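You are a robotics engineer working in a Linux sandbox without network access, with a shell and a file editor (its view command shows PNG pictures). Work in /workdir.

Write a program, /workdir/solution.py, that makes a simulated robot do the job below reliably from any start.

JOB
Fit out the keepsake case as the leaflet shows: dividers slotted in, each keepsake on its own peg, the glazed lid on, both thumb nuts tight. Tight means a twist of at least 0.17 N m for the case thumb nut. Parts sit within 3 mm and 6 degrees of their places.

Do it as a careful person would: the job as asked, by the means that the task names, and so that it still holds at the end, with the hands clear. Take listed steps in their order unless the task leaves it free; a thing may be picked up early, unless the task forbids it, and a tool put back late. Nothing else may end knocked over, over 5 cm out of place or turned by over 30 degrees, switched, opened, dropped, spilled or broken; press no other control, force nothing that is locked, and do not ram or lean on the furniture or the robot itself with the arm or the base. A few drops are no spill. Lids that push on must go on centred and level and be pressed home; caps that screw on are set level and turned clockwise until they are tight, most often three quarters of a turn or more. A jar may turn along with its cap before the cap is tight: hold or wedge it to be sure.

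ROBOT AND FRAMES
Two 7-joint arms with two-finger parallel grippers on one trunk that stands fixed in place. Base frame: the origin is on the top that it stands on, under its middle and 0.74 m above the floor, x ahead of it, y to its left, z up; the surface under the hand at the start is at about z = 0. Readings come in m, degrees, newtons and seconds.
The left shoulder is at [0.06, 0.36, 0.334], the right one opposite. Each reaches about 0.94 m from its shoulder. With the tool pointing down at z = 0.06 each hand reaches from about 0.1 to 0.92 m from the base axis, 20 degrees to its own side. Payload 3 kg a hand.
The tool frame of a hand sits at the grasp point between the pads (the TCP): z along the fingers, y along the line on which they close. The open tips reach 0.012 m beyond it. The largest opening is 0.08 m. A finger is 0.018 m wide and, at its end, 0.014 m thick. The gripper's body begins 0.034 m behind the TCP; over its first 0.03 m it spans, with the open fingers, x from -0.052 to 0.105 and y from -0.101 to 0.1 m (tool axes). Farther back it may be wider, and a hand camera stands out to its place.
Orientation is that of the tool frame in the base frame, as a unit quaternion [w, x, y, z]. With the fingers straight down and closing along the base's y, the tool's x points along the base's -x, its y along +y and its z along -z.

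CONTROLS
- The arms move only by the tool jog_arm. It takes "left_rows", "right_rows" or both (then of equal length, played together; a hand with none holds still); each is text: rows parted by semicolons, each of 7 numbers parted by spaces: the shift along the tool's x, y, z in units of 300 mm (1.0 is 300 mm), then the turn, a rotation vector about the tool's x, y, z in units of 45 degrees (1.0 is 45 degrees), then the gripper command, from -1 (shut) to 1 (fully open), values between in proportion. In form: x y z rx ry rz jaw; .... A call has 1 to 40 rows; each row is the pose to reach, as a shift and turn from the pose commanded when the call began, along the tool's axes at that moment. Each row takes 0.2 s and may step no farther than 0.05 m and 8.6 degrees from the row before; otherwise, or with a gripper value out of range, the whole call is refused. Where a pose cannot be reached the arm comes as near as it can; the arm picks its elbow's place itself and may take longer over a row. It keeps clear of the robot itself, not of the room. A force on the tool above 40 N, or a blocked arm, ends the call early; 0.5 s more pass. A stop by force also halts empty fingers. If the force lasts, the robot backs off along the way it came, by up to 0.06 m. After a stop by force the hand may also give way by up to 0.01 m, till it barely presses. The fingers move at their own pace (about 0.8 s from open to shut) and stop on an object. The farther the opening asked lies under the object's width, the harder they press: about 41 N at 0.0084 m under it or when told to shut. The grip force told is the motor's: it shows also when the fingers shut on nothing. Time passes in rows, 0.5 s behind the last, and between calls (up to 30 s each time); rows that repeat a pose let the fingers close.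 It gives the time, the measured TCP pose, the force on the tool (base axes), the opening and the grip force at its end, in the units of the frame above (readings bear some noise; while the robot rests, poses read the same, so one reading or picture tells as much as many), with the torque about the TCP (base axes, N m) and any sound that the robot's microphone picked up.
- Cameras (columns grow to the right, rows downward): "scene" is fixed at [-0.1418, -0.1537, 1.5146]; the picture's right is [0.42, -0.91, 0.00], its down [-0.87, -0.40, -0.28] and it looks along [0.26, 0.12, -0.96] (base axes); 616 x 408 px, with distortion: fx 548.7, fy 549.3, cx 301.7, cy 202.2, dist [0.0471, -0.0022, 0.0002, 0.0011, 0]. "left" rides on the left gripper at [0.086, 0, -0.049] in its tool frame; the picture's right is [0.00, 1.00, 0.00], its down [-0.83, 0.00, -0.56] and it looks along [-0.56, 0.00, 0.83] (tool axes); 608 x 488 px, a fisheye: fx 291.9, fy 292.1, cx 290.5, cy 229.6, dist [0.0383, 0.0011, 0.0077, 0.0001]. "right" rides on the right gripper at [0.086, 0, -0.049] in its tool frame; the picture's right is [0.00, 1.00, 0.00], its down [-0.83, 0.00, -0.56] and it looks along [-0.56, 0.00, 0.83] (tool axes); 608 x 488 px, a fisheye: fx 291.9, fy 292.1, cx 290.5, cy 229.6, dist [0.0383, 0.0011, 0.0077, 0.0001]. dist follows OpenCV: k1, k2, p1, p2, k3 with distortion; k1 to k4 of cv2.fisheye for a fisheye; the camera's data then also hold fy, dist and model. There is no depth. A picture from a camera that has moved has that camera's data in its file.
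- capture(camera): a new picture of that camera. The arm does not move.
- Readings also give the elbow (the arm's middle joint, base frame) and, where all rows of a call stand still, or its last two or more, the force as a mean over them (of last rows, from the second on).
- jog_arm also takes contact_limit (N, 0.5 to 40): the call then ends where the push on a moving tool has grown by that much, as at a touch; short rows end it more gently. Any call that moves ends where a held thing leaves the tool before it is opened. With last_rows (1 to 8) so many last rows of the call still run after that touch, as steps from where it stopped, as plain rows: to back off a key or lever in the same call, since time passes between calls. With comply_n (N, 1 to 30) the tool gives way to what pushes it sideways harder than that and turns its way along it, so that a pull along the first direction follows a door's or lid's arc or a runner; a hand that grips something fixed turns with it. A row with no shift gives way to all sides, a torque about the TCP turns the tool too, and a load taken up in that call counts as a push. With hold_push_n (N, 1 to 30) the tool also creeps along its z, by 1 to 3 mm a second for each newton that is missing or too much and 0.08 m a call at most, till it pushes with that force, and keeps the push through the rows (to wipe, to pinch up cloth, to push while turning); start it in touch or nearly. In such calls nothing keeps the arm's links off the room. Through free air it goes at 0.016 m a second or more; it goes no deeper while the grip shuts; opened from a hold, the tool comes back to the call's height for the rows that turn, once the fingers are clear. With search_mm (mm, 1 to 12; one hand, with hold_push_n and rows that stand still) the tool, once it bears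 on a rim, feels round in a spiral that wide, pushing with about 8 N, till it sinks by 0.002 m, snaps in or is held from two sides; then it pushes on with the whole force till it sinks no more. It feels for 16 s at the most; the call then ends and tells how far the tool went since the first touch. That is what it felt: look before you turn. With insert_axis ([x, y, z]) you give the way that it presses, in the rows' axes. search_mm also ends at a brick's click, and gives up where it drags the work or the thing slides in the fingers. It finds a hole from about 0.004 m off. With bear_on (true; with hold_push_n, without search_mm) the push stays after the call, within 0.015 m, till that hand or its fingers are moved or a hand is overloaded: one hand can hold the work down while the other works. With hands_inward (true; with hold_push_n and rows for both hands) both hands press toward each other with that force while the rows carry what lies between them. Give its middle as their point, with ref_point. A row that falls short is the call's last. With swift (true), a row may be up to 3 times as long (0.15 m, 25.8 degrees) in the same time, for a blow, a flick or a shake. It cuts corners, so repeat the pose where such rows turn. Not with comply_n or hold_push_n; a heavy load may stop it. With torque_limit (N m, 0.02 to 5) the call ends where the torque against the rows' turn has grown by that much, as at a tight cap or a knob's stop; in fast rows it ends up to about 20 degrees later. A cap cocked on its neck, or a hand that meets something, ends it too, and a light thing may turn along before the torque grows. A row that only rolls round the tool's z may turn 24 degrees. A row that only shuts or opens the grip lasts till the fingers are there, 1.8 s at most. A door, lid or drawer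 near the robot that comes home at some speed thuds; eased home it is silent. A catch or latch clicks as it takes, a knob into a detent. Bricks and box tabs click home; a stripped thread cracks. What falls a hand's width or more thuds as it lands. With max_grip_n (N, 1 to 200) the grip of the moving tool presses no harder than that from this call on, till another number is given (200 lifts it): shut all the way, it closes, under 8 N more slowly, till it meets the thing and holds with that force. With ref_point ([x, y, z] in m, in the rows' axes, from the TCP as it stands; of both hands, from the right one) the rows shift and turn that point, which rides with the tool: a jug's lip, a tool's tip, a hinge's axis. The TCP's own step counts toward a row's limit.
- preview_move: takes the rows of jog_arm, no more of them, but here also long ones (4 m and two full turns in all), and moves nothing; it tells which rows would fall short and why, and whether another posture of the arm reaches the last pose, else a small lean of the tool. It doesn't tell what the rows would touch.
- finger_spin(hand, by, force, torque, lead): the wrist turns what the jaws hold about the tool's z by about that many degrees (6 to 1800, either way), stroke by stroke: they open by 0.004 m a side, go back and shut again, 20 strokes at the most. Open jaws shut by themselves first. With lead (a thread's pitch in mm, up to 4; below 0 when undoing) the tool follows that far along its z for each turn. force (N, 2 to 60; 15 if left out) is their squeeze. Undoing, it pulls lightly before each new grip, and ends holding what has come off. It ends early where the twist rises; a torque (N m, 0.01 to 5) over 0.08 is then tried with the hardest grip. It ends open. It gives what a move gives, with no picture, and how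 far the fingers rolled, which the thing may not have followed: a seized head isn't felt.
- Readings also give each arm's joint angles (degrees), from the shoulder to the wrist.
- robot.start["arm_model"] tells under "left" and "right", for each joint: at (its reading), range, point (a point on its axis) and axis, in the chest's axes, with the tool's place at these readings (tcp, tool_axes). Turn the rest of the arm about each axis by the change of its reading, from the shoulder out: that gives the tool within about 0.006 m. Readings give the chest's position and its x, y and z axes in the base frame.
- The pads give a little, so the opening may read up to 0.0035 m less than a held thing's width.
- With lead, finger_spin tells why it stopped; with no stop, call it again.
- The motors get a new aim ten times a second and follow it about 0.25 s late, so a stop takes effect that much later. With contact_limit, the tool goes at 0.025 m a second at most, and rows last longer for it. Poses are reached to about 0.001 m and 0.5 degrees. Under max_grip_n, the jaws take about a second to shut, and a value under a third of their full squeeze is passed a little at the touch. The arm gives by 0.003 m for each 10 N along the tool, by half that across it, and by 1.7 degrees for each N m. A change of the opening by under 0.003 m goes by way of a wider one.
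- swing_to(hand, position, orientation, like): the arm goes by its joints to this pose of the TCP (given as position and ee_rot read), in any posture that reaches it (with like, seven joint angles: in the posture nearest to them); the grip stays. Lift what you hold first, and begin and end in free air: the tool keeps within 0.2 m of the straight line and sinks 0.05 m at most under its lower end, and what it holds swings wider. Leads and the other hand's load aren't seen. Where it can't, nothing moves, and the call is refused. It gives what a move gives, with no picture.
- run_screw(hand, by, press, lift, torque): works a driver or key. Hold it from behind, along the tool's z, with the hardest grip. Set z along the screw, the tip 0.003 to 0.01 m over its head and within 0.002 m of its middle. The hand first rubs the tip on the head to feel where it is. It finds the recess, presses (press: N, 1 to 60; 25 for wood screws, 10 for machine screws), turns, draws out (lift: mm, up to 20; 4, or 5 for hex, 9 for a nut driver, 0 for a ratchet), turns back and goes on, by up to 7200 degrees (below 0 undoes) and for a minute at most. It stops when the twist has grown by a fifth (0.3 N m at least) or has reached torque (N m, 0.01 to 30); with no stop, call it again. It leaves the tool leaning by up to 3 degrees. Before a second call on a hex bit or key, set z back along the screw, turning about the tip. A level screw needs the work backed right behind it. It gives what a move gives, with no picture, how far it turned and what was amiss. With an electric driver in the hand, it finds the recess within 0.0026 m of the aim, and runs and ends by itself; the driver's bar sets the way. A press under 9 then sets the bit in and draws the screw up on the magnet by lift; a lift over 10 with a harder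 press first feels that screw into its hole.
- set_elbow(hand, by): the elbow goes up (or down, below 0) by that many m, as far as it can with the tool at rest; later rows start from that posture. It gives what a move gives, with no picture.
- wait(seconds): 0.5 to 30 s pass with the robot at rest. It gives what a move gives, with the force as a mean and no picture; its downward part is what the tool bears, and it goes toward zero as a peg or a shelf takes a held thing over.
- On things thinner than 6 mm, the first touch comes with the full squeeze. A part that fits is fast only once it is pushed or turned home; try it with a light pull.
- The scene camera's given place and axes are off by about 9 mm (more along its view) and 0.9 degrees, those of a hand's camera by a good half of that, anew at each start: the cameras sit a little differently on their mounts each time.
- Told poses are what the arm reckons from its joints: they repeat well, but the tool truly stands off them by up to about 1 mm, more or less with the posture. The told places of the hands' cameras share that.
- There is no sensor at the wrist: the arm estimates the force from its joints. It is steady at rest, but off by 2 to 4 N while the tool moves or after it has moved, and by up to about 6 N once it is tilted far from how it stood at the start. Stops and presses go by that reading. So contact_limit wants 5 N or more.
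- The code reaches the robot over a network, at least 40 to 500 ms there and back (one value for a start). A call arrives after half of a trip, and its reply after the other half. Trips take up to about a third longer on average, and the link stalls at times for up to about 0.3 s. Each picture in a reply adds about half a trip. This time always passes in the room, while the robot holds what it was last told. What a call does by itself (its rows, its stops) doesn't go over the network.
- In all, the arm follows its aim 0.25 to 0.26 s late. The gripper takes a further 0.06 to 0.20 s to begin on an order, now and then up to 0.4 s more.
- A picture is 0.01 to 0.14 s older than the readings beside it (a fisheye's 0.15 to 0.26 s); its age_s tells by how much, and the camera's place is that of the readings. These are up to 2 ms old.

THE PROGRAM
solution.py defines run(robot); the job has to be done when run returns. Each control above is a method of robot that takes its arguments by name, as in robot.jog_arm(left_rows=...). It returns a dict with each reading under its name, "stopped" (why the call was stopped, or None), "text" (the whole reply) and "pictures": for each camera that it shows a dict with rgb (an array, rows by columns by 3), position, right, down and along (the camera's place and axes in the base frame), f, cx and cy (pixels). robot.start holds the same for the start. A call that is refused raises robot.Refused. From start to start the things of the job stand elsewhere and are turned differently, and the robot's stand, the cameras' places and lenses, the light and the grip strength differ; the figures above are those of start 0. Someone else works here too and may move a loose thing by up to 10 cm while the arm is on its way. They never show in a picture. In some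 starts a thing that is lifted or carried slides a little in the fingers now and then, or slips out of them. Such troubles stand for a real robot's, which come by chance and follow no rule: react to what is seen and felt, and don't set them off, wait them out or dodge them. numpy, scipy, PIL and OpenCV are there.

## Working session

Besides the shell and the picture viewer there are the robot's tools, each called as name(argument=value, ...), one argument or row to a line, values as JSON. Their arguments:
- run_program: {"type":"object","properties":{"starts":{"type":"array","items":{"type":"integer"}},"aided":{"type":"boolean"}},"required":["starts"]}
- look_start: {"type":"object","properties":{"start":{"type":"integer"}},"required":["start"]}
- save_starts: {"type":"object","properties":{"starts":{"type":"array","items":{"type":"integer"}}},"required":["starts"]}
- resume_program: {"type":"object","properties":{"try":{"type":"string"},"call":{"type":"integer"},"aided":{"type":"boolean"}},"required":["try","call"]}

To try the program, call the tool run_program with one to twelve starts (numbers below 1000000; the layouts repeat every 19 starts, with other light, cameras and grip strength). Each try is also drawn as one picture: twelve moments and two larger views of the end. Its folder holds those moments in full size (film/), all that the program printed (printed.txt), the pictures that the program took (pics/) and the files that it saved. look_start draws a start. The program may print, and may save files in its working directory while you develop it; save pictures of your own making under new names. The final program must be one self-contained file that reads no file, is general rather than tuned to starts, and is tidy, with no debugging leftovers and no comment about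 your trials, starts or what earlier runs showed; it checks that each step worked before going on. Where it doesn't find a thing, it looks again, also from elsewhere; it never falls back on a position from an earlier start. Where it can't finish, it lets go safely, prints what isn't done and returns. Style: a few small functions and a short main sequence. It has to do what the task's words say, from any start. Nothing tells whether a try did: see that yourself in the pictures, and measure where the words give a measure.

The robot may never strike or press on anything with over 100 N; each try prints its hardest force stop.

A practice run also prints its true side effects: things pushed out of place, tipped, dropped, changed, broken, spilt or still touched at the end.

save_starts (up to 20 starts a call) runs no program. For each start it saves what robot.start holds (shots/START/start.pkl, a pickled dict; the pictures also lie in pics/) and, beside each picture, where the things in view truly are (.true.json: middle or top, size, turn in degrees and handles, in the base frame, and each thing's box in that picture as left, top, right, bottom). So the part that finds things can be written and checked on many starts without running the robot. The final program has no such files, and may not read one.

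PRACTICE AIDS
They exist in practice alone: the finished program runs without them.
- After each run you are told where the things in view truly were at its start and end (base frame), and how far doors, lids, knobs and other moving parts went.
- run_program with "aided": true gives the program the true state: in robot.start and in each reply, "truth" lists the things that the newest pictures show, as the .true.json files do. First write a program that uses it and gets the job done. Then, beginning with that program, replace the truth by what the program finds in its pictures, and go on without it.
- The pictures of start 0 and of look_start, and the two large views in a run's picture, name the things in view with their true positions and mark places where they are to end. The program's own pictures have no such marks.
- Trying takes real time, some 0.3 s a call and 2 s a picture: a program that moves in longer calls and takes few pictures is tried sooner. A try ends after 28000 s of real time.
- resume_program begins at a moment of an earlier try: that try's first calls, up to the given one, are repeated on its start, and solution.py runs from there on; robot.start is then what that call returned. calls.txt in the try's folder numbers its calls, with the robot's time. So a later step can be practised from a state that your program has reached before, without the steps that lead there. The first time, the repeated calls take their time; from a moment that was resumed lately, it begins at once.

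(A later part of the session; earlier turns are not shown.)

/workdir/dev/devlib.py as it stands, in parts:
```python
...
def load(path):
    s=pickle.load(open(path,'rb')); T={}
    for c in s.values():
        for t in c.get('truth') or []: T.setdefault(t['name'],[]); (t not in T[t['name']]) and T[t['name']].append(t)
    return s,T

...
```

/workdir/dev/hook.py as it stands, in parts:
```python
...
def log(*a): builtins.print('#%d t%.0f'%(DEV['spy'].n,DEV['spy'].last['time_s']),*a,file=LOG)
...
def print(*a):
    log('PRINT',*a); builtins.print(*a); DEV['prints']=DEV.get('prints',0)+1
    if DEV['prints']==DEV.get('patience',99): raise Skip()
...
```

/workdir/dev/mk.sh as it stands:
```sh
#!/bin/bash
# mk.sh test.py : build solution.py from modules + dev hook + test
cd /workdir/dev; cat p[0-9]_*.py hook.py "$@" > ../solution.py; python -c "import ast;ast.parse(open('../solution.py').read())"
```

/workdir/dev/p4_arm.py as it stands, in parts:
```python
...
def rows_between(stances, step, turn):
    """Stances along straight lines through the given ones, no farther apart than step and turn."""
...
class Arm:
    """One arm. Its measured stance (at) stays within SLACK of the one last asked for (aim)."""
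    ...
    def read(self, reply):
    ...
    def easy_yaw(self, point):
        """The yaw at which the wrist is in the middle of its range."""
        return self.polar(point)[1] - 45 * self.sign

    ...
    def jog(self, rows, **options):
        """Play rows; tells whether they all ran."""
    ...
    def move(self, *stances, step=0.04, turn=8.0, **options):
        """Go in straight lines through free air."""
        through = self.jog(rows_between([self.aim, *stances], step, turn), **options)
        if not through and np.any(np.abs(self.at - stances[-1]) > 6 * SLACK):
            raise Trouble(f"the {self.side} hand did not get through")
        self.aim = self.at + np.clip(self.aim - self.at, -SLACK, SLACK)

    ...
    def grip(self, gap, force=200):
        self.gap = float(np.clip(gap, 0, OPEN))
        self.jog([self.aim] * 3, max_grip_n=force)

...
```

```bash
cd /workdir/runs; cat > /workdir/dev/n1.py <<'E'
import pickle,sys
for s in sys.argv[1:]:
    m=pickle.load(open(f'/workdir/runs/{s}/meta.pkl','rb'))
    L=[l for l in open(f'/workdir/runs/{s}/log.txt') if 'finger_spin' in l]
    print('--',s)
    for l in L[:10]:
        c=int(l.split()[0][1:])
        ks=[k for k in m['shots'] if k>c]
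        if not ks: continue
        k=min(ks); sh=m['shots'][k]
        print(c,l.split('[')[1][17:45],[(t['name'][:2],t['centre'][:2],t['foot_top_z'][0],t['yaw']) for t in sh['truth'] if t['name'] in('case thumb nut','keepsake case') and t['centre'][2]>.04])
E
python /workdir/dev/n1.py 029_start59 029_start60 029_start66 029_start58 029_start62| cut -c1-200
```

```text
-- 029_start59
598 360.0', 'strokes: 3']  [('ke', [0.405, 0.116], 0.009, -90.0), ('ca', [0.406, -0.017], 0.08, 45.0)]
602 910.0', 'strokes: 6']  [('ke', [0.405, 0.116], 0.009, -90.0), ('ca', [0.405, -0.017], 0.077, -145.0)]
606 900.0', 'strokes: 6']  [('ke', [0.403, 0.116], 0.009, -90.0), ('ca', [0.403, -0.017], 0.075, 36.0)]
610 665.0', 'strokes: 6']  [('ke', [0.403, 0.116], 0.009, -90.0), ('ca', [0.402, -0.017], 0.075, 27.0)]
614 707.0', 'strokes: 8']  [('ke', [0.403, 0.116], 0.009, -91.0), ('ca', [0.401, -0.017], 0.075, 25.0)]
1062 360.0', 'strokes: 3']  [('ke', [0.403, 0.116], 0.009, -91.0), ('ca', [0.401, -0.017], 0.075, 25.0), ('ca', [0.4, -0.017], 0.085, 149.0)]
-- 029_start60
603 360.0', 'strokes: 3']  [('ke', [0.403, 0.113], 0.009, -90.0), ('ca', [0.403, -0.02], 0.08, 14.0)]
607 910.0', 'strokes: 6']  [('ke', [0.402, 0.113], 0.009, -90.0), ('ca', [0.401, -0.02], 0.078, -176.0)]
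611 900.0', 'strokes: 6']  [('ke', [0.401, 0.114], 0.009, -91.0), ('ca', [0.398, -0.019], 0.075, 4.0)]
615 900.0', 'strokes: 6']  [('ke', [0.4, 0.114], 0.009, -91.0), ('ca', [0.397, -0.019], 0.075, -11.0)]
619 900.0', 'strokes: 7']  [('ke', [0.4, 0.113], 0.009, -91.0), ('ca', [0.398, -0.02], 0.075, -12.0)]
835 360.0', 'strokes: 3']  [('ke', [0.4, 0.113], 0.009, -91.0), ('ca', [0.397, -0.021], 0.085, 58.0), ('ca', [0.398, -0.02], 0.075, -12.0)]
839 970.0', 'strokes: 6']  [('ke', [0.4, 0.113], 0.009, -91.0), ('ca', [0.397, -0.018], 0.085, 175.0), ('ca', [0.398, -0.02], 0.075, -12.0)]
843 900.0', 'strokes: 6']  [('ke', [0.4, 0.113], 0.009, -91.0), ('ca', [0.396, -0.023], 0.085, 3.0), ('ca', [0.398, -0.02], 0.075, -12.0)]
847 900.0', 'strokes: 6']  [('ke', [0.4, 0.113], 0.009, -91.0), ('ca', [0.395, -0.024], 0.085, -179.0), ('ca', [0.398, -0.02], 0.075, -12.0)]
851 900.0', 'strokes: 6']  [('ke', [0.4, 0.113], 0.009, -91.0), ('ca', [0.395, -0.024], 0.085, 3.0), ('ca', [0.398, -0.02], 0.075, -12.0)]
-- 029_start66
626 360.0', 'strokes: 4']  [('ke', [0.403, 0.214], 0.009, -90.0), ('ca', [0.404, 0.081], 0.08, -64.0)]
630 1040.0', 'strokes: 7']  [('ke', [0.402, 0.214], 0.009, -90.0), ('ca', [0.402, 0.081], 0.077, -25.0)]
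634 764.0', 'strokes: 7', 'stopp [('ke', [0.402, 0.213], 0.009, -90.0), ('ca', [0.401, 0.08], 0.075, -82.0)]
638 770.0', 'strokes: 8']  [('ke', [0.402, 0.213], 0.009, -91.0), ('ca', [0.4, 0.08], 0.075, -84.0)]
642 666.0', 'strokes: 7']  [('ke', [0.401, 0.213], 0.009, -91.0), ('ca', [0.4, 0.08], 0.075, -85.0)]
-- 029_start58
637 360.0', 'strokes: 4']  [('ke', [0.404, 0.216], 0.009, -90.0), ('ca', [0.405, 0.083], 0.08, 126.0)]
641 1040.0', 'strokes: 7']  [('ke', [0.404, 0.215], 0.009, -90.0), ('ca', [0.404, 0.082], 0.077, 166.0)]
645 788.0', 'strokes: 7', 'stopp [('ke', [0.403, 0.215], 0.009, -90.0), ('ca', [0.403, 0.082], 0.075, 107.0)]
676 360.0', 'strokes: 4']  [('ke', [0.403, 0.215], 0.009, -90.0), ('ca', [0.403, 0.082], 0.075, 107.0), ('ca', [0.403, 0.348], 0.08, -30.0)]
680 1040.0', 'strokes: 7']  [('ke', [0.403, 0.216], 0.009, -90.0), ('ca', [0.403, 0.083], 0.075, 107.0), ('ca', [0.403, 0.349], 0.077, 10.0)]
684 867.0', 'strokes: 7']  [('ke', [0.403, 0.217], 0.009, -90.0), ('ca', [0.403, 0.084], 0.075, 107.0), ('ca', [0.404, 0.35], 0.075, -46.0)]
688 670.0', 'strokes: 8']  [('ke', [0.403, 0.218], 0.009, -90.0), ('ca', [0.402, 0.085], 0.075, 107.0), ('ca', [0.404, 0.351], 0.075, -48.0)]
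692 514.0', 'strokes: 8', 'stopp [('ke', [0.403, 0.217], 0.009, -90.0), ('ca', [0.402, 0.084], 0.075, 107.0), ('ca', [0.404, 0.35], 0.075, -49.0)]
-- 029_start62
544 360.0', 'strokes: 3']  [('ke', [0.406, 0.114], 0.009, -90.0), ('ca', [0.406, -0.019], 0.08, -76.0)]
548 910.0', 'strokes: 6']  [('ke', [0.406, 0.114], 0.009, -90.0), ('ca', [0.407, -0.019], 0.077, 95.0)]
552 900.0', 'strokes: 6']  [('ke', [0.406, 0.113], 0.009, -90.0), ('ca', [0.406, -0.02], 0.075, -84.0)]
556 275.0', 'strokes: 6', 'stopp [('ke', [0.406, 0.113], 0.009, -90.0), ('ca', [0.406, -0.02], 0.075, -94.0)]
628 360.0', 'strokes: 3']  [('ke', [0.406, 0.113], 0.009, -90.0), ('ca', [0.406, 0.246], 0.08, -31.0), ('ca', [0.406, -0.02], 0.075, -94.0)]
632 950.0', 'strokes: 6']  [('ke', [0.406, 0.113], 0.009, -90.0), ('ca', [0.406, 0.246], 0.077, 100.0), ('ca', [0.406, -0.02], 0.075, -94.0)]
636 900.0', 'strokes: 6']  [('ke', [0.406, 0.113], 0.009, -90.0), ('ca', [0.406, 0.246], 0.075, -45.0), ('ca', [0.406, -0.02], 0.075, -94.0)]
640 900.0', 'strokes: 6']  [('ke', [0.406, 0.113], 0.009, -90.0), ('ca', [0.405, 0.246], 0.075, -47.0), ('ca', [0.406, -0.02], 0.075, -94.0)]
644 724.0', 'strokes: 7', 'stopp [('ke', [0.405, 0.113], 0.009, -90.0), ('ca', [0.405, 0.246], 0.075, -51.0), ('ca', [0.405, -0.02], 0.075, -94.0)]
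```

```bash
cd /workdir/runs; for d in $(grep -l finger_spin */calls.txt | cut -d/ -f1 | grep -v ^029); do echo $d $(grep finger_spin $d/calls.txt | awk '{printf "%s@%d ",$1,$2}'); done; python /workdir/dev/n1.py 029_start63 029_start74 029_start72 | cut -c1-200; cat /workdir/dev/x8.py
```

```text
016_start0 239@358 242@411 245@465
022_start18 328@552 332@615 336@679
022_start22 252@493 256@557 260@621
022_start24 149@262 153@330 157@404
-- 029_start63
584 360.0', 'strokes: 3']  [('ke', [0.418, 0.2], 0.009, -94.0), ('ca', [0.409, 0.067], 0.08, 170.0)]
588 900.0', 'strokes: 6']  [('ke', [0.419, 0.2], 0.009, -94.0), ('ca', [0.409, 0.067], 0.078, -6.0)]
592 900.0', 'strokes: 6']  [('ke', [0.419, 0.2], 0.009, -94.0), ('ca', [0.409, 0.067], 0.075, 175.0)]
596 699.0', 'strokes: 9', 'stopp [('ke', [0.419, 0.198], 0.009, -94.0), ('ca', [0.408, 0.065], 0.075, 148.0)]
642 360.0', 'strokes: 4']  [('ke', [0.418, 0.198], 0.009, -94.0), ('ca', [0.408, 0.065], 0.075, 149.0), ('ca', [0.427, 0.331], 0.08, 151.0)]
646 1040.0', 'strokes: 7']  [('ke', [0.417, 0.198], 0.009, -94.0), ('ca', [0.408, 0.065], 0.075, 149.0), ('ca', [0.426, 0.33], 0.077, -173.0)]
650 900.0', 'strokes: 6']  [('ke', [0.417, 0.197], 0.009, -94.0), ('ca', [0.408, 0.065], 0.075, 149.0), ('ca', [0.426, 0.33], 0.075, 80.0)]
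654 291.0', 'strokes: 6', 'stopp [('ke', [0.417, 0.197], 0.009, -94.0), ('ca', [0.408, 0.065], 0.075, 149.0), ('ca', [0.426, 0.33], 0.075, 79.0)]
-- 029_start74
631 360.0', 'strokes: 4']  [('ke', [0.405, 0.215], 0.009, -90.0), ('ca', [0.405, 0.082], 0.08, -45.0)]
635 1070.0', 'strokes: 7']  [('ke', [0.404, 0.214], 0.009, -90.0), ('ca', [0.404, 0.081], 0.077, -36.0)]
639 900.0', 'strokes: 6']  [('ke', [0.405, 0.214], 0.009, -90.0), ('ca', [0.405, 0.081], 0.075, -64.0)]
643 900.0', 'strokes: 6']  [('ke', [0.405, 0.214], 0.009, -90.0), ('ca', [0.405, 0.081], 0.075, -66.0)]
647 514.0', 'strokes: 6', 'stopp [('ke', [0.405, 0.213], 0.009, -90.0), ('ca', [0.405, 0.08], 0.075, -71.0)]
681 360.0', 'strokes: 3']  [('ke', [0.403, 0.222], 0.009, -89.0), ('ca', [0.405, 0.089], 0.075, -71.0), ('ca', [0.402, 0.355], 0.08, 90.0)]
685 910.0', 'strokes: 6']  [('ke', [0.402, 0.226], 0.009, -89.0), ('ca', [0.404, 0.093], 0.075, -70.0), ('ca', [0.4, 0.359], 0.078, -100.0)]
689 900.0', 'strokes: 6']  [('ke', [0.401, 0.232], 0.009, -89.0), ('ca', [0.404, 0.099], 0.075, -70.0), ('ca', [0.398, 0.365], 0.075, 81.0)]
693 523.0', 'strokes: 9', 'stopp [('ke', [0.401, 0.233], 0.009, -89.0), ('ca', [0.403, 0.1], 0.075, -70.0), ('ca', [0.398, 0.366], 0.075, 62.0)]
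-- 029_start72
748 360.0', 'strokes: 3']  [('ke', [0.352, 0.067], 0.009, -90.0), ('ca', [0.353, -0.066], 0.08, 136.0)]
752 910.0', 'strokes: 6']  [('ke', [0.352, 0.066], 0.009, -90.0), ('ca', [0.352, -0.067], 0.077, -54.0)]
756 900.0', 'strokes: 6']  [('ke', [0.351, 0.066], 0.009, -90.0), ('ca', [0.351, -0.067], 0.075, 128.0)]
760 185.0', 'strokes: 7', 'stopp [('ke', [0.351, 0.066], 0.009, -90.0), ('ca', [0.35, -0.067], 0.075, 113.0)]
794 360.0', 'strokes: 3']  [('ke', [0.349, 0.068], 0.009, -89.0), ('ca', [0.348, 0.201], 0.08, -152.0), ('ca', [0.35, -0.065], 0.075, 114.0)]
798 940.0', 'strokes: 6']  [('ke', [0.349, 0.073], 0.009, -90.0), ('ca', [0.348, 0.206], 0.077, -11.0), ('ca', [0.35, -0.06], 0.075, 114.0)]
802 890.0', 'strokes: 6']  [('ke', [0.349, 0.074], 0.009, -89.0), ('ca', [0.347, 0.207], 0.075, -171.0), ('ca', [0.35, -0.059], 0.075, 114.0)]
806 174.0', 'strokes: 4', 'stopp [('ke', [0.348, 0.074], 0.009, -89.0), ('ca', [0.346, 0.207], 0.075, -174.0), ('ca', [0.35, -0.059], 0.075, 114.0)]


def main(robot):
    robot.start.setdefault('arm_model',{s:{'point':[[.06,.36*k,.3]]} for s,k in (('left',1),('right',-1))})
    arm=Arm(robot,'left'); arm.gap=arm.opening; arm.aim=arm.at
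    S=np.array([MM]*3+[1]*3); goal=np.array([60.2,61.2,21.6,-165,-12,0])*S
    builtins.print(mm(arm.at),J(arm),robot.start['left_elbow'])
    for step in (0.04,0.02,0.005):
        r=robot.preview_move(**arm.text(rows_between([arm.aim,goal],step,8))); builtins.print(step,r['text'][:400])
    for row in rows_between([arm.aim,goal],0.012,8):
        ok=arm.jog([row]); builtins.print(mm(arm.at-row),J(arm),robot.last['left_elbow'],[l for l in robot.last['text'].split('\n') if 'reach' in l])
        if not ok: break
    robot.capture(camera='scene')
    r=robot.preview_move(**arm.text(rows_between([arm.aim,goal],0.02,8))); builtins.print(r['text'][:400])
```

```bash
cd /workdir/runs; grep -A3 finger_spin 022_start24/log.txt | cut -c1-220 | head -20; sed -n 145,165p 022_start24/calls.txt; python /workdir/dev/n1.py 022_start24 022_start22| cut -c1-200; sed -n 236,250p 016_start0/calls.txt
```

```text
#149 t263 finger_spin  None ['fingers rolled: 360.0', 'strokes: 4']
#153 t330 finger_spin  None ['fingers rolled: 1080.0', 'strokes: 7']
#157 t404 finger_spin STOP the twist at the wrist rose to the torque asked for ['fingers rolled: 860.0', 'strokes: 7', 'stopped: the twist at the wrist rose to the torque asked for']
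#159 t405 tighten [{'name': 'case thumb nut', 'centre': [0.161, 0.095, 0.01], 'size': [0.025, 0.025, 0.01], 'yaw': -23.0, 'tilt': 23, 'foot_top_z': [-0.002, 0.021]}, {'name': 'case thumb nut', 'centre': [0.405, -0.019, 0
#165 t412 check_seat at [405.0, -18.0, 79.0] err [-0.0, 1.3, -1.0] tilt 0/0 fit [0.5, 0.6, 0.2, -0.0, -0.2, -0.1] | 0.78/81
#165 t412 PRINT The case is fitted out.
145 231.0 s wait
146 231.1 s capture
147 232.1 s jog_arm
148 234.2 s jog_arm
149 262.6 s finger_spin
150 263.8 s wait
151 263.9 s capture
152 264.8 s jog_arm
153 330.0 s finger_spin
154 331.1 s wait
155 331.2 s capture
156 332.2 s jog_arm
157 404.1 s finger_spin
158 405.2 s wait
159 405.3 s capture
160 406.6 s jog_arm
161 408.0 s jog_arm
162 409.2 s jog_arm
163 410.6 s jog_arm
164 411.7 s wait
165 411.8 s capture
-- 022_start24
149 360.0', 'strokes: 4']
 [('ke', [0.407, 0.115], 0.009, -90.0), ('ca', [0.407, -0.018], 0.08, -98.0)]
153 1080.0', 'strokes: 7']
 [('ke', [0.407, 0.114], 0.009, -90.0), ('ca', [0.407, -0.019], 0.077, -103.0)]
157 860.0', 'strokes: 7', 'stopp [('ke', [0.406, 0.114], 0.009, -90.0), ('ca', [0.405, -0.019], 0.075, -97.0)]
-- 022_start22
236 305.6 s jog_arm
237 306.7 s wait
238 306.8 s capture
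239 358.4 s finger_spin
240 359.5 s wait
241 359.6 s capture
242 411.4 s finger_spin
243 412.5 s wait
244 412.6 s capture
245 465.2 s finger_spin
246 466.3 s wait
247 466.4 s capture
248 468.1 s jog_arm
249 469.1 s jog_arm
250 470.2 s wait
```

```bash
cd /workdir/dev; cat > x9.py <<'E'


def main(robot):
    robot.start.setdefault('arm_model',{s:{'point':[[.06,.36*k,.3]]} for s,k in (('left',1),('right',-1))})
    side='left' if robot.start['left_position'][2]<.12 else 'right'
    arm=Arm(robot,side); arm.gap=arm.opening; arm.aim=arm.at
    pr=builtins.print
    def nut():
        r=robot.capture(camera=side)
        return [(t['yaw'],t['centre']) for t in r['truth'] if t['name']=='case thumb nut' and t['centre'][2]>.05]
    def show(tag,cap=False):
        l=robot.last; pr(tag,'yaw %.1f'%arm.at[3],'T',l[side+'_wrist_torque'],'F',l[side+'_contact_force'],'grip',l[side+'_grip_force'],'open %.1f'%(arm.opening*1e3),str(l['stopped'])[:30],nut() if cap else '','t%.0f'%l['time_s'])
    show('start',True)
    r=arm.read(robot.finger_spin(hand=side,by=700,force=20,torque=0.26,lead=1.0)); arm.aim,arm.gap=arm.at,arm.opening
    pr(r['fingers rolled']); show('spun',True)
    gap=arm.gap
    for force,steps,by in ((20,12,6),(200,12,4),(200,0,0),(200,0,1)):
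        arm.move(np.r_[arm.aim[:3],arm.easy_yaw(arm.aim)+50,0,0]); arm.read(robot.wait(seconds=0.5)); show('back')
        arm.grip(0,force); arm.grip(0,force); show('grip %d'%force,True)
        for i in range(steps):
            a=arm.aim-[0,0,0,by,0,0]; arm.jog([a]*3); show(' step',i%2)
        if not steps:
            arm.jog(rows_between([arm.aim,arm.aim-[0,0,0,40,0,0]],.01,2),**({'torque_limit':0.2} if by else {})); show(' swept',True)
        arm.read(robot.wait(seconds=1)); show('wait')
        arm.grip(gap); show('opened'); arm.read(robot.wait(seconds=1)); show('wait',True)
E
./mk.sh x9.py
```

```text
(no output)
```

resume_program(
  try="022_start24",
  call=156,
  aided=true,
)

```text
start 24: the program ran to its end; ended at 468 s after 79 calls; force stops 0; side effects: none; picture: runs/030_start24/film.png
truly, at the start (base frame, m): keepsake case middle [0.407, 0.115, 0.046], turned -90.0 degrees; long divider middle [0.289, 0.115, 0.022], turned -90.0 degrees; short divider middle [0.242, 0.195, 0.022], turned -90.0 degrees; short divider middle [0.242, 0.035, 0.022], turned -90.0 degrees; short divider middle [0.197, 0.115, 0.022], turned -90.0 degrees; urchin shell middle [0.092, -0.218, 0.011], turned 141.0 degrees; pine cone middle [0.317, -0.075, 0.028], turned -17.0 degrees; thread reel middle [0.214, -0.228, 0.025], turned 88.0 degrees; table bell middle [0.613, -0.175, 0.018], turned -93.0 degrees; bottle cork middle [0.518, -0.132, 0.027], turned -21.0 degrees; chess pawn middle [0.127, -0.063, 0.019], turned -146.0 degrees; toy lighthouse middle [0.449, -0.231, 0.028], turned 19.0 degrees; painted egg middle [0.31, -0.271, 0.017], turned 113.0 degrees; glazed case lid middle [0.299, 0.461, 0.017], turned -27.0 degrees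; case thumb nut middle [0.161, 0.095, 0.01], turned -24.0 degrees; case thumb nut middle [0.113, 0.144, 0.005], turned -37.0 degrees
truly, at the end (base frame, m): keepsake case middle [0.407, 0.114, 0.046], turned -90.0 degrees; long divider middle [0.289, 0.115, 0.022], turned -90.0 degrees; short divider middle [0.242, 0.195, 0.022], turned -90.0 degrees; short divider middle [0.242, 0.035, 0.022], turned -90.0 degrees; short divider middle [0.197, 0.115, 0.022], turned -90.0 degrees; urchin shell middle [0.092, -0.218, 0.011], turned 141.0 degrees; pine cone middle [0.317, -0.075, 0.028], turned -17.0 degrees; thread reel middle [0.214, -0.228, 0.025], turned 88.0 degrees; table bell middle [0.613, -0.175, 0.018], turned -93.0 degrees; bottle cork middle [0.518, -0.132, 0.027], turned -21.0 degrees; chess pawn middle [0.127, -0.063, 0.019], turned -146.0 degrees; toy lighthouse middle [0.449, -0.231, 0.028], turned 19.0 degrees; painted egg middle [0.31, -0.271, 0.017], turned 113.0 degrees; glazed case lid middle [0.321, 0.361, 0.017], turned 0.0 degrees; case thumb nut middle [0.161, 0.095, 0.01], turned -23.0 degrees; case thumb nut middle [0.407, -0.019, 0.08], turned -96.0 degrees
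step yaw 124.2 T [-0.05, 0.19, 0.43] F [0.8, 0.2, -1.4] grip 39.7 open 23.6 None [(-97.0, [0.407, -0.02, 0.08])] t425
 step yaw 120.1 T [0.11, 0.19, 0.39] F [1.2, -0.6, -0.3] grip 40.1 open 23.9 None  t427
 step yaw 115.7 T [-0.09, 0.02, 0.26] F [0.4, 0.9, 0.2] grip 39.8 open 23.9 None [(-97.0, [0.407, -0.02, 0.08])] t428
 step yaw 111.8 T [-0.21, 0.07, 0.3] F [1.4, 0.7, 0.2] grip 39.9 open 23.9 None  t429
 step yaw 107.8 T [-0.1, 0.02, 0.3] F [0.7, 2.4, 1.8] grip 40.3 open 23.9 None [(-97.0, [0.407, -0.02, 0.08])] t430
 step yaw 103.5 T [-0.05, 0.11, 0.08] F [0.3, -0.2, 0.1] grip 40.0 open 23.6 None  t432
 step yaw 99.7 T [-0.03, 0.06, 0.22] F [0.0, 0.9, 0.6] grip 39.8 open 23.6 None [(-97.0, [0.407, -0.02, 0.08])] t433
 step yaw 96.2 T [-0.04, 0.14, 0.37] F [1.9, 3.4, 0.0] grip 40.2 open 23.6 None  t434
 step yaw 92.1 T [-0.06, 0.06, 0.45] F [-0.1, 0.3, 0.5] grip 40.3 open 23.6 None [(-97.0, [0.406, -0.02, 0.08])] t435
wait yaw 91.9 T [0.01, 0.14, 0.43] F [-0.1, -1.1, 0.7] grip 39.7 open 23.6 None  t437
opened yaw 91.5 T [-0.08, -0.06, 0.09] F [-0.8, -0.1, -0.2] grip 0.1 open 37.6 None  t439
wait yaw 91.5 T [-0.02, -0.06, 0.07] F [-1.2, -0.2, -0.2] grip 0.1 open 37.6 None [(-97.0, [0.406, -0.02, 0.08])] t441
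back yaw 139.4 T [0.0, 0.08, 0.09] F [0.5, 0.4, 0.0] grip 0.1 open 37.6 None  t444
grip 200 yaw 139.4 T [-0.14, 0.12, 0.05] F [-0.9, -0.1, -0.5] grip 39.7 open 23.9 None [(-97.0, [0.407, -0.019, 0.08])] t447
 swept yaw 99.7 T [-0.1, -0.03, 0.16] F [-0.8, 0.8, 0.5] grip 40.3 open 23.6 None [(-97.0, [0.407, -0.019, 0.08])] t452
wait yaw 99.6 T [-0.07, -0.06, 0.2] F [-0.7, 0.8, 0.3] grip 39.7 open 23.6 None  t453
opened yaw 99.6 T [-0.09, -0.02, 0.07] F [-0.9, 0.8, 0.0] grip 0.1 open 37.6 None  t455
wait yaw 99.6 T [-0.05, 0.02, 0.13] F [-0.7, 0.4, 0.0] grip 0.1 open 37.6 None [(-97.0, [0.407, -0.019, 0.08])] t456
back yaw 139.3 T [0.02, 0.1, 0.03] F [0.0, -0.5, -0.1] grip 0.0 open 37.6 None  t459
grip 200 yaw 139.3 T [0.03, 0.05, -0.01] F [-0.6, -1.5, 0.4] grip 40.1 open 23.9 None [(-97.0, [0.407, -0.019, 0.08])] t462
 swept yaw 138.2 T [0.05, -0.02, -0.11] F [-0.6, -0.4, 0.4] grip 39.6 open 23.9 stopped in row 3 (right hand): [(-96.0, [0.407, -0.019, 0.08])] t463
wait yaw 138.2 T [0.08, 0.05, -0.14] F [0.0, -0.5, 0.3] grip 40.2 open 23.9 None  t465
opened yaw 138.6 T [-0.05, 0.14, 0.01] F [0.2, 1.0, -0.3] grip 0.1 open 38.0 None  t466
wait yaw 138.6 T [-0.05, 0.14, 0.03] F [0.2, 0.7, -0.3] grip 0.0 open 38.0 None [(-96.0, [0.407, -0.019, 0.08])] t468
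```

```bash
cd /workdir/runs; head -32 030_start24/printed.txt | cut -c1-150; grep -v 'head pan' 030_start24/log.txt | cut -c1-300 | tail -5
```

```text
start yaw 269.4 T [-0.22, 0.07, -0.01] F [-0.3, 1.3, -0.8] grip 0.1 open 37.6 None [(-103.0, [0.407, -0.019, 0.082])] t332
700.0
spun yaw -70.6 T [-0.07, -0.03, 0.14] F [-0.3, 0.2, 0.4] grip 0.0 open 37.6 None [(-84.0, [0.407, -0.02, 0.08])] t383
back yaw 139.8 T [-0.04, 0.04, 0.08] F [-0.3, 0.0, 0.1] grip 0.1 open 37.6 None  t390
grip 20 yaw 139.8 T [-0.06, 0.07, 0.12] F [0.7, 0.5, -0.3] grip 19.1 open 23.9 None [(-84.0, [0.407, -0.02, 0.08])] t394
 step yaw 133.8 T [0.04, -0.01, 0.33] F [0.3, 1.0, 0.8] grip 19.4 open 23.9 None  t395
 step yaw 127.8 T [-0.01, -0.04, 0.25] F [0.2, 0.3, -0.1] grip 19.4 open 23.9 None [(-92.0, [0.407, -0.02, 0.08])] t396
 step yaw 122.0 T [-0.14, 0.22, 0.21] F [0.8, 3.6, 0.1] grip 20.6 open 24.3 None  t397
 step yaw 115.8 T [-0.02, 0.07, 0.13] F [0.7, 0.5, 0.6] grip 21.1 open 24.3 None [(-92.0, [0.407, -0.02, 0.08])] t399
 step yaw 109.7 T [0.0, 0.11, 0.06] F [0.8, -1.6, -0.2] grip 20.5 open 23.9 None  t400
 step yaw 103.6 T [-0.08, 0.03, 0.05] F [0.1, 3.9, 0.7] grip 19.3 open 23.9 None [(-92.0, [0.407, -0.02, 0.08])] t401
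 step yaw 97.9 T [-0.01, 0.0, 0.25] F [3.4, 0.9, -1.2] grip 19.5 open 23.9 None  t402
 step yaw 91.9 T [0.05, -0.01, 0.2] F [0.1, 1.2, 1.1] grip 20.4 open 23.9 None [(-94.0, [0.407, -0.02, 0.08])] t404
 step yaw 86.0 T [-0.21, 0.15, 0.2] F [1.2, 1.7, 0.5] grip 20.7 open 24.3 None  t405
 step yaw 79.4 T [-0.13, 0.15, 0.12] F [1.0, 0.2, 0.5] grip 19.9 open 23.9 None [(-94.0, [0.407, -0.02, 0.08])] t406
 step yaw 73.5 T [-0.1, -0.02, -0.05] F [-0.4, 1.3, -0.4] grip 19.3 open 23.9 None  t408
 step yaw 68.0 T [-0.06, 0.11, 0.31] F [0.5, -0.1, -0.1] grip 19.0 open 23.9 None [(-95.0, [0.406, -0.02, 0.08])] t409
wait yaw 68.0 T [0.02, 0.1, 0.27] F [-0.3, 0.1, 0.0] grip 19.5 open 23.9 None  t410
opened yaw 67.6 T [0.05, -0.05, 0.03] F [-0.6, -0.5, -0.1] grip 0.1 open 37.6 None  t412
wait yaw 67.6 T [-0.01, -0.07, -0.01] F [-0.5, -0.1, -0.2] grip 0.1 open 37.6 None [(-95.0, [0.406, -0.02, 0.08])] t414
back yaw 139.4 T [0.0, -0.06, 0.1] F [-0.7, 0.3, 0.1] grip 0.1 open 37.6 None  t417
grip 200 yaw 139.4 T [0.03, -0.12, 0.08] F [-1.0, -0.8, 0.4] grip 40.3 open 23.9 None [(-95.0, [0.407, -0.02, 0.08])] t420
 step yaw 135.5 T [-0.09, 0.09, 0.12] F [0.0, 0.3, 0.0] grip 39.6 open 23.6 None  t421
 step yaw 131.7 T [-0.15, 0.13, 0.25] F [1.3, -0.3, 0.8] grip 40.1 open 23.6 None [(-95.0, [0.407, -0.02, 0.08])] t423
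 step yaw 127.7 T [-0.03, 0.1, 0.37] F [0.2, 0.1, 0.1] grip 39.7 open 23.6 None  t424
 step yaw 124.2 T [-0.05, 0.19, 0.43] F [0.8, 0.2, -1.4] grip 39.7 open 23.6 None [(-97.0, [0.407, -0.02, 0.08])] t425
 step yaw 120.1 T [0.11, 0.19, 0.39] F [1.2, -0.6, -0.3] grip 40.1 open 23.9 None  t427
 step yaw 115.7 T [-0.09, 0.02, 0.26] F [0.4, 0.9, 0.2] grip 39.8 open 23.9 None [(-97.0, [0.407, -0.02, 0.08])] t428
 step yaw 111.8 T [-0.21, 0.07, 0.3] F [1.4, 0.7, 0.2] grip 39.9 open 23.9 None  t429
 step yaw 107.8 T [-0.1, 0.02, 0.3] F [0.7, 2.4, 1.8] grip 40.3 open 23.9 None [(-97.0, [0.407, -0.02, 0.08])] t430
 step yaw 103.5 T [-0.05, 0.11, 0.08] F [0.3, -0.2, 0.1] grip 40.0 open 23.6 None  t432
 step yaw 99.7 T [-0.03, 0.06, 0.22] F [0.0, 0.9, 0.6] grip 39.8 open 23.6 None [(-97.0, [0.407, -0.02, 0.08])] t433
#2 t383 finger_spin  None ['fingers rolled: 700.0', 'strokes: 5'] [62, 17, -16, 139, 11, 26, 108]
#74 t463 jog_arm STOP stopped in row 3 (right hand): the torque grew by the amount asked; the commanded pose is now the measured one ['stopped in row 3 (right hand): the torque grew by the amount asked; the commanded pose is now the measured one'] 
#79 t468 END cpu 1 rss 91 MB
```

```bash
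cd /workdir/dev
for s in 61 65; do echo "--- $s"; grep -v 'head pan\| preview ' ../runs/029_start$s/log.txt | grep -i 'lighth\|look_closer\|make_out' | cut -c1-230 | head -24; done; echo; cat ../runs/029_start64/log.txt | cut -c1-250 | head
```

```text
--- 61
#65 t83 search toy lighthouse at [289.0, -269.0, 8.0] err [-1.2, -0.6, -2.9] tilt 98/92 | 98:0.77/731
#65 t83 make_out mat [340.2, 117.9, -0.1, -179.9, 0.0, -0.0] case [400.2, 118.0, 9.0, -89.9, 0.0, 0.0] | 101:0.68/530 94:0.67/589 176:0.98/472 0.97/349 102:0.77/391 73:0.76/370 0.98/294 98:0.77/341 80:0.77/339 0.98/294 98:0.77/341
#208 t328 make_out mat [340.2, 117.9, -0.1, -179.9, 0.0, -0.0] case [399.9, 118.0, 9.0, -89.7, 0.0, 0.0] | 0.92/2103 0.65/2129 0.85/3757 0.85/3757 0.85/604
#339 t553 look_closer at [400.0, -79.0, 25.0] err [-0.0, 0.7, 0.4] tilt 0/0 doubtful False | 0.82/407 94:0.38/452 90:0.45/453 178:0.85/417
#443 t710 look_closer at [125.0, -11.0, 9.0] err [-0.5, 0.9, -0.7] tilt 100/99 doubtful False | 100:0.68/457
#466 t750 look_closer at [125.0, -11.0, 9.0] err [-0.5, 1.2, -0.6] tilt 99/99 doubtful False | 99:0.58/569
#504 t831 look_closer at [319.0, -139.0, 19.0] err [-0.9, 0.9, -0.4] tilt 100/100 doubtful False | 0.31/419 100:0.54/566 96:0.36/570
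#541 t907 look_closer at [319.0, -119.0, 28.0] err [0.6, 1.3, -0.0] tilt 0/0 doubtful False | 0.76/447 76:0.43/502 81:0.39/486
#569 t945 ===== toy lighthouse cpu 122
#581 t966 search toy lighthouse NONE [([0.29, -0.268, 0.011], 92)] | 
#581 t966 look_closer NONE [([0.29, -0.268, 0.011], 92)] doubtful False | 
#611 t1016 search toy lighthouse at [289.0, -269.0, 8.0] err [-1.4, -0.7, -3.1] tilt 98/92 | 98:0.79/735
#611 t1016 make_out mat [340.2, 117.9, -0.1, -179.9, 0.0, -0.0] case [398.2, 118.2, 9.0, -89.2, 0.0, 0.0] | 0.87/2129 0.85/4265 0.85/4265 98:0.79/735
#623 t1044 search toy lighthouse NONE [([0.29, -0.268, 0.011], 92)] | 
#623 t1044 look_closer NONE [([0.29, -0.268, 0.011], 92)] doubtful False | 
#659 t1100 search toy lighthouse at [290.0, -267.0, 10.0] err [-0.4, 0.6, -0.8] tilt 90/92 | 90:0.86/722
#659 t1100 make_out mat [340.2, 117.9, -0.1, -179.9, 0.0, -0.0] case [398.1, 118.5, 9.0, -89.2, 0.0, 0.0] | 0.91/1994 0.24/2090 0.83/4014 0.83/4014 90:0.86/722
#671 t1125 search toy lighthouse NONE [([0.29, -0.268, 0.011], 92)] | 
#671 t1125 look_closer NONE [([0.29, -0.268, 0.011], 92)] doubtful False | 
#701 t1174 search toy lighthouse at [289.0, -268.0, 9.0] err [-1.2, -0.3, -1.7] tilt 93/92 | 93:0.76/782
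#701 t1174 make_out mat [340.2, 117.9, -0.1, -179.9, 0.0, -0.0] case [398.1, 118.1, 9.0, -89.2, 0.0, 0.0] | 0.87/2125 0.85/4256 0.85/4256 93:0.76/782
#713 t1200 search toy lighthouse NONE [([0.29, -0.268, 0.011], 92)] | 
#713 t1200 look_closer NONE [([0.29, -0.268, 0.011], 92)] doubtful False | 
#713 t1200 install TROUBLE the toy lighthouse could not be put in its place 0.85/4265 0.85/4265 98:0.79/735 0.91/1994 0.24/2090 0.83/4014 0.83/4014 90:0.86/722 0.87/2125 0.85/4256 0.85/4256 93:0.76/782
--- 65
#65 t76 search toy lighthouse BAD at [546.0, -254.0, 8.0] err [-7.1, 0.2, -2.5] tilt 84/92 | 84:0.63/588 93:0.42/618 176:0.63/532 46:0.54/323
#65 t76 make_out mat [341.3, 66.7, 0.0, -180.0, 0.0, 0.0] case [406.1, 65.9, 9.0, -90.1, 0.0, 0.0] | 177:0.64/588 0.72/363 98:0.66/386 83:0.68/377 11:0.72/322 0.70/369 101:0.64/377 77:0.64/376 0.70/369 101:0.64/377 77:0.64/376 32:
#326 t545 search toy lighthouse BAD at [547.0, -253.0, 12.0] err [-6.4, 0.8, 0.9] tilt 98/92 | 98:0.70/499
#326 t545 make_out mat [341.3, 66.7, 0.0, -180.0, 0.0, 0.0] case [400.5, 65.3, 9.0, -89.9, 0.0, 0.0] | 0.52/2137 0.43/2196 0.58/3872 0.59/3886 98:0.70/499
#379 t635 look_closer at [198.0, -110.0, 20.0] err [-0.8, 0.9, -0.0] tilt 0/0 doubtful False | 0.68/340 102:0.56/348 93:0.55/375 177:0.66/340
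#429 t703 look_closer at [152.0, 11.0, 11.0] err [-1.4, 0.4, -0.9] tilt 100/103 doubtful True | 0.49/412 100:0.62/507 97:0.52/501 47:0.43/415
#453 t740 look_closer at [152.0, 12.0, 11.0] err [-0.9, 0.6, -1.0] tilt 102/103 doubtful False | 0.46/450 99:0.50/501 102:0.73/506 44:0.54/464
#495 t816 look_closer BAD at [478.0, -238.0, 28.0] err [-1.9, -6.5, 6.8] tilt 0/103 doubtful False | 0.49/481 95:0.50/503 100:0.54/499 175:0.50/477 88:0.66/148 85:0.64/138
#538 t869 make_out mat [341.3, 66.7, 0.0, -180.0, 0.0, 0.0] case [405.3, 64.9, 9.0, -89.9, 0.0, 0.0] | 0.56/2134 0.62/3941 0.61/3954 0.73/613 0.67/446 89:0.63/540 96:0.72/556 176:0.65/483
#550 t897 look_closer at [481.0, -237.0, 20.0] err [-0.4, 0.1, -0.9] tilt 101/103 doubtful False | 0.46/483 94:0.49/462 101:0.68/500
#588 t958 look_closer at [219.0, -23.0, 27.0] err [-1.0, 0.0, -1.2] tilt 0/0 doubtful False | 0.63/481 91:0.48/439 102:0.48/454 176:0.50/476 92:0.44/150 179:0.44/167
#628 t1016 look_closer at [271.0, -330.0, 13.0] err [-1.4, -0.2, -0.2] tilt 89/90 doubtful False | 89:0.89/442 90:0.89/441
#672 t1113 look_closer at [480.0, -180.0, 21.0] err [-0.1, 0.7, -1.0] tilt 89/90 doubtful False | 89:0.81/438 90:0.81/437 177:0.46/396
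#715 t1188 look_closer BAD at [216.0, -160.0, 25.0] err [-4.2, -5.2, -0.2] tilt 0/0 doubtful False | 0.51/342 93:0.43/452 94:0.43/446
#829 t1350 look_closer BAD at [235.0, 8.0, 21.0] err [-1.7, 3.4, -5.5] tilt 87/0 doubtful False | 0.48/434 91:0.55/428 87:0.56/414 174:0.48/396
#877 t1435 look_closer at [342.0, -148.0, 16.0] err [-4.2, -3.4, -5.7] tilt 89/82 doubtful False | 89:0.57/409 88:0.45/411 178:0.51/383
#919 t1516 look_closer at [321.0, -245.0, 27.0] err [-4.4, -2.1, -0.0] tilt 0/0 doubtful False | 0.52/394 82:0.49/398 94:0.54/376 177:0.44/402
#978 t1605 ===== toy lighthouse cpu 187
#995 t1630 search toy lighthouse NONE [([0.553, -0.254, 0.011], 92)] | 
#995 t1630 look_closer NONE [([0.553, -0.254, 0.011], 92)] doubtful False | 
#1029 t1672 search toy lighthouse BAD at [547.0, -255.0, 9.0] err [-5.9, -1.1, -1.9] tilt 96/92 | 96:0.75/512
#1029 t1672 make_out mat [341.3, 66.7, 0.0, -180.0, 0.0, 0.0] case [399.0, 63.1, 9.0, -89.8, 0.0, 0.0] | 0.54/2109 0.45/2135 0.58/3863 0.61/3899 96:0.75/512
#1047 t1717 search toy lighthouse NONE [([0.553, -0.254, 0.011], 92)] | 
#1047 t1717 look_closer NONE [([0.553, -0.254, 0.011], 92)] doubtful False | 

#0 t0 layout 7 None
#34 t48 calibrate right mount [-2.1, -0.7, -0.6, -0.1, 0.2, -0.0] case [407.3, 214.4, 9.0, -90.1, 0.0, 0.0] | 
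#64 t94 calibrate TROUBLE the pictures of the case do not agree 
#64 t94 PRINT Stopped: the pictures of the case do not agree. Not done: long divider, short divider, short divider, short divider, urchin shell, pine cone, thread reel, table bell, bottle cork, chess pawn, toy lighthouse, painted egg, lid, thumb nut,
#66 t116 END cpu 16 rss 184 MB
```

```bash
cd /workdir/dev; cat k4.py k7.py k5.py devlib.py g1.py
```

```text
from k2 import *
# k4.py RUN kind... : candidate dump with all other parts known from truth
name=sys.argv[1]
r=recal(Run(name)); b=bench_at(r); b.fixtures=b.fixtures[:4]; views=survey_views(r); T=truths(views)
for kn in sys.argv[2:]:
    for p in b.parts:
        ts=T[TN.get(p.name,p.name)]; t=ts[[q for q in b.parts if q.name==p.name].index(p)%len(ts)]
        p.pose=None if p.name==kn or (p.kind.round and list(KINDS).index(p.name)>list(KINDS).index(kn)) else frame(*t['centre'],t['yaw'],t['tilt'])@inverse(p.kind.middle)
    sights=[Sight(v,b.obstacles(),b.mat) for v in views]
    k=KINDS[kn]; print(kn,[(t['centre'],t['tilt']) for t in T[TN.get(kn,kn)]])
    free=(s for s in likely_spots(k,sights) if not k.round or b.room(s[None,:3,3])>4*MM and on_table(s,sights))
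    for spot in itertools.islice(free,5):
        out=[]
        for rough in rough_poses(k,spot,sights,b.ground):
            if rough.share<0: continue
            sh=sharpen(k,rough.pose,views,b.obstacles()); g,s=likeness(k,sh.pose[None],sights)
            out.append('[g%.3f s%.2f > g%.3f s%.2f sup%.2f/%d %s]'%(*rough[:2],g[0],s[0],sh.support,sh.count,near(k,sh.pose,T)))
        print('  ',P(spot)[[0,1]],*out)
from k2 import *
name,kn=sys.argv[1:3]
r=recal(Run(name)); b=bench_at(r); b.fixtures=b.fixtures[:4]; views=survey_views(r); T=truths(views)
k=KINDS[kn]; t=T[kn][0]; pose=frame(*t['centre'],t['yaw'],t['tilt'])@inverse(k.middle)
for p in b.parts: p.pose=None
sights=[Sight(v,b.obstacles(),b.mat) for v in views]
ims=[]
pts,nr,pa=k.surface
for s in sights:
    v=s.view; w=apply(pose,pts); seen=v.sees(w)
    if not seen.any(): continue
    f=np.maximum(0,(nr@pose[:3,:3].T)@unit(v.camera[:3,3]-pose[:3,3]))*seen
    votes,c=s.vote(w,pa)
    col=sample(v.image,v.project(w)[None])[0]
    print([ (list(PAINTS)[q], round(float((f*votes)[pa==q].sum()/f[pa==q].sum()),2), round(float(f[pa==q].sum())), (f[pa==q]@col[pa==q]/f[pa==q].sum()).round().tolist()) for q in set(pa)])
    ims.append(overlay(v,[(k.shape,pose)],0.09,300,'',1.0))
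for c in [(0.56,.236,.02),(.628,.628,.02),(.068,.62,.02)]:
  for v in views:
    if v.sees(np.array([c])).all(): ims.append(overlay(v,[(k.shape,frame(*c)@inverse(k.middle))],0.15,300,str(c),1.0)); break
grid(ims,4)
from k2 import *
def resid(views,T):
    es=[]
    for n,ts in T.items():
        kn={v:k for k,v in TN.items()}.get(n,n)
        if kn not in KINDS or not KINDS[kn].round: continue
        for t in ts:
            if t['tilt']>2: continue
            k=KINDS[kn]; pose=frame(*t['centre'][:2],t['foot_top_z'][0])
            for v in views:
                if not v.sees(apply(pose,k.skin)).all(): continue
                f=fit(k.shape,pose,[v],(3,3,.1),.01)
                if f.support>.75:
                    e=v.project(f.pose[:3,3])-v.project(pose[:3,3]); es.append(np.linalg.norm(e))
    return np.sqrt(np.mean(np.square(es))),np.percentile(es,90),len(es)
for name in sys.argv[1:]:
    r=Run(name); ns=[n for n in sorted(r.shots) if n<=r.states[0]['call']]; T=truths([r.view(n) for n in ns])
    c=T['keepsake case'][0]
    for hand in ('right','left'):
        hs=[n for n in ns if r.shots[n]['hand']==hand][:7]
        old=resid([r.view(n) for n in hs[:3]],T)
        raw=[r.view(n,np.eye(4)) for n in hs]
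        t0=time.time()
        m,case=fit_mount(raw,r.states[0]['case'])
        new=resid([r.view(n,m) for n in hs[:3]],T)
        print(name,hand,'old %.2f %.2f %d'%old,'new %.2f %.2f %d'%new,P(r.mounts[hand]),P(m),P(case)[:4],c['centre'],'%.0fs'%(time.time()-t0),flush=True)
import pickle, glob, sys, time, json, os
D=os.path.dirname(os.path.abspath(__file__))
for f in sorted(glob.glob(D+'/p[0-9]_*.py')): exec(compile(open(f).read(),f,'exec'))
np.set_printoptions(precision=4,suppress=True,linewidth=200)
def grid(ims,n,out='/tmp/a.png'):
    h=max(i.shape[0] for i in ims); w=max(i.shape[1] for i in ims)
    W=np.zeros((h*((len(ims)+n-1)//n),w*n,3),np.uint8)
    for k,i in enumerate(ims): W[k//n*h:k//n*h+i.shape[0],k%n*w:k%n*w+i.shape[1]]=i
    cv2.imwrite(out,W)
def overlay(view,items,size=None,out=300,label='',gain=1.0):
    """items: (shape,pose); crop round the first unless size is None"""
    pts=[view.project(apply(p,edge_scan(s,p,view)[0])) for s,p in items]
    if size is None: o=np.zeros(2); sc=out/608; w,h=608,488
    else:
        s,p=items[0]; c=apply(p,[0,0,getattr(s,'height',0.02)/2]); w=h=size/np.linalg.norm(c-view.camera[:3,3])*300; o=view.project(c)-w/2; sc=out/w
    im=cv2.warpAffine(view.image[...,::-1],np.array([[sc,0,-o[0]*sc],[0,sc,-o[1]*sc]]),(int(w*sc),int(h*sc)),flags=cv2.INTER_CUBIC)
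    im=(255*(np.clip(im,0,255)/255)**(1/gain)).astype(np.uint8)
    for q,col in zip(pts,itertools.cycle([(0,255,0),(0,0,255),(255,255,0)])):
        for p in q: cv2.circle(im,tuple(np.round((p-o)*sc*16).astype(int)),12,col,-1,cv2.LINE_AA,4)
    im=np.ascontiguousarray(im[::-1,::-1]); cv2.putText(im,label,(3,13),0,.45,(0,255,255),1); return im
def P(T): return np.r_[T[:3,3]*1000,Rotation.from_matrix(T[:3,:3]).as_euler('ZYX',degrees=True)].round(2)
def true_pose(t): return frame(*t['centre'][:2],t['foot_top_z'][0],t['yaw'])
def load(path):
    s=pickle.load(open(path,'rb')); T={}
    for c in s.values():
        for t in c.get('truth') or []: T.setdefault(t['name'],[]); (t not in T[t['name']]) and T[t['name']].append(t)
    return s,T

def loadrun(run):
    d=pickle.load(open(f'{D}/../runs/{run}/shots.pkl','rb'))
    for c in d['shots'].values(): c['rgb']=cv2.imdecode(c['rgb'],1)
    return d

class Run:
    def __init__(s,name,tail=False):
        s.dir=f'{D}/../runs/{name}'; m=pickle.load(open(s.dir+'/meta.pkl','rb')); s.shots=m['shots']; s.states=m['states']
        s.files=dict(zip(sorted(s.shots),sorted((f for f in glob.glob(s.dir+'/pics/*.png') if not os.path.basename(f).startswith('000')),key=lambda f:int(os.path.basename(f).split('_')[0]))[(-len(s.shots) if tail else 0):] ))
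        s.mounts=dict(zip(('left','right'),s.states[-1]['mounts'])) if s.states else {}
    def view(s,n,mount=None):
        c=dict(s.shots[n]); c['rgb']=cv2.imread(s.files[n])[...,::-1]
        v=View(c,c['opening'],s.mounts[c['hand']] if mount is None else mount); v.hand=c['hand']; v.n=n; v.truth=c['truth']; return v
def lines(view,segs,col=(0,255,0),sc=1):
    im=cv2.resize(np.uint8(view.image[...,::-1]),None,fx=sc,fy=sc,interpolation=cv2.INTER_CUBIC)
    for a,b in segs:
        p=np.linspace(a,b,40); q=view.project(p); ok=np.linalg.norm((q-view.centre)/view.focal,axis=1)<1.1
        for u in q[ok]: cv2.circle(im,tuple(np.round((u*sc+(sc-1)/2)*16).astype(int)),14,col,-1,cv2.LINE_AA,4)
    return np.ascontiguousarray(im[::-1,::-1])
def recal(r):
    """mounts from all seven first views (old runs used four)"""
    f=r.dir+'/mounts.pkl'
    if not os.path.exists(f):
        ns=[n for n in sorted(r.shots) if n<=r.states[0]['call']]
        pickle.dump({h:fit_mount([r.view(n,np.eye(4)) for n in [n for n in ns if r.shots[n]['hand']==h][:7]],r.states[0]['case'])[0] for h in ('left','right')},open(f,'wb'))
    r.mounts=pickle.load(open(f,'rb')); return r
from devlib import *
from f2 import Fake
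from f1 import err
def bench_at(r,k=0):
    st=r.states[k]; b=Bench(Fake,leaflet_parts()); b.mat=st['mat']; b.case.pose=st['case']
    for (n,p) in st['fix']: b.fixtures.append((LEAFLET if n=='leaflet' else HOLDER,p))
    for p,(pose,seated) in zip(b.parts,st['parts']): p.pose,p.seated=pose,seated
    return b
def truths(views):
    T={}
    for v in views:
        for t in v.truth or []: T.setdefault(t['name'],[]); (t not in T[t['name']]) and T[t['name']].append(t)
    return T
if __name__=='__main__':
  for name in ('017_start0','017_start4','017_start6'):
    r=Run(name); b=bench_at(r); b.fixtures=b.fixtures[:4]
    views=[r.view(n) for n in (8,12,16,33,37,41)]; T=truths(views)
    for p in b.parts: p.pose=None
    sights=[Sight(v,b.obstacles(),b.mat) for v in views]
    for kn in ('long divider','short divider'):
      k=KINDS[kn]
      for spot in itertools.islice(likely_spots(k,sights),5):
        rough=rough_poses(k,spot,sights,b.ground)[0]; sh=sharpen(k,rough.pose,views,b.obstacles())
        g,s=likeness(k,sh.pose[None],sights)
        print(name,kn,P(spot)[[0,1,3]],'rough %.3f %.2f'%rough[:2],err(k,rough.pose,T),'| sharp %.2f gain %.3f %.2f'%(sh.support,g[0],s[0]),err(k,sh.pose,T))
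```

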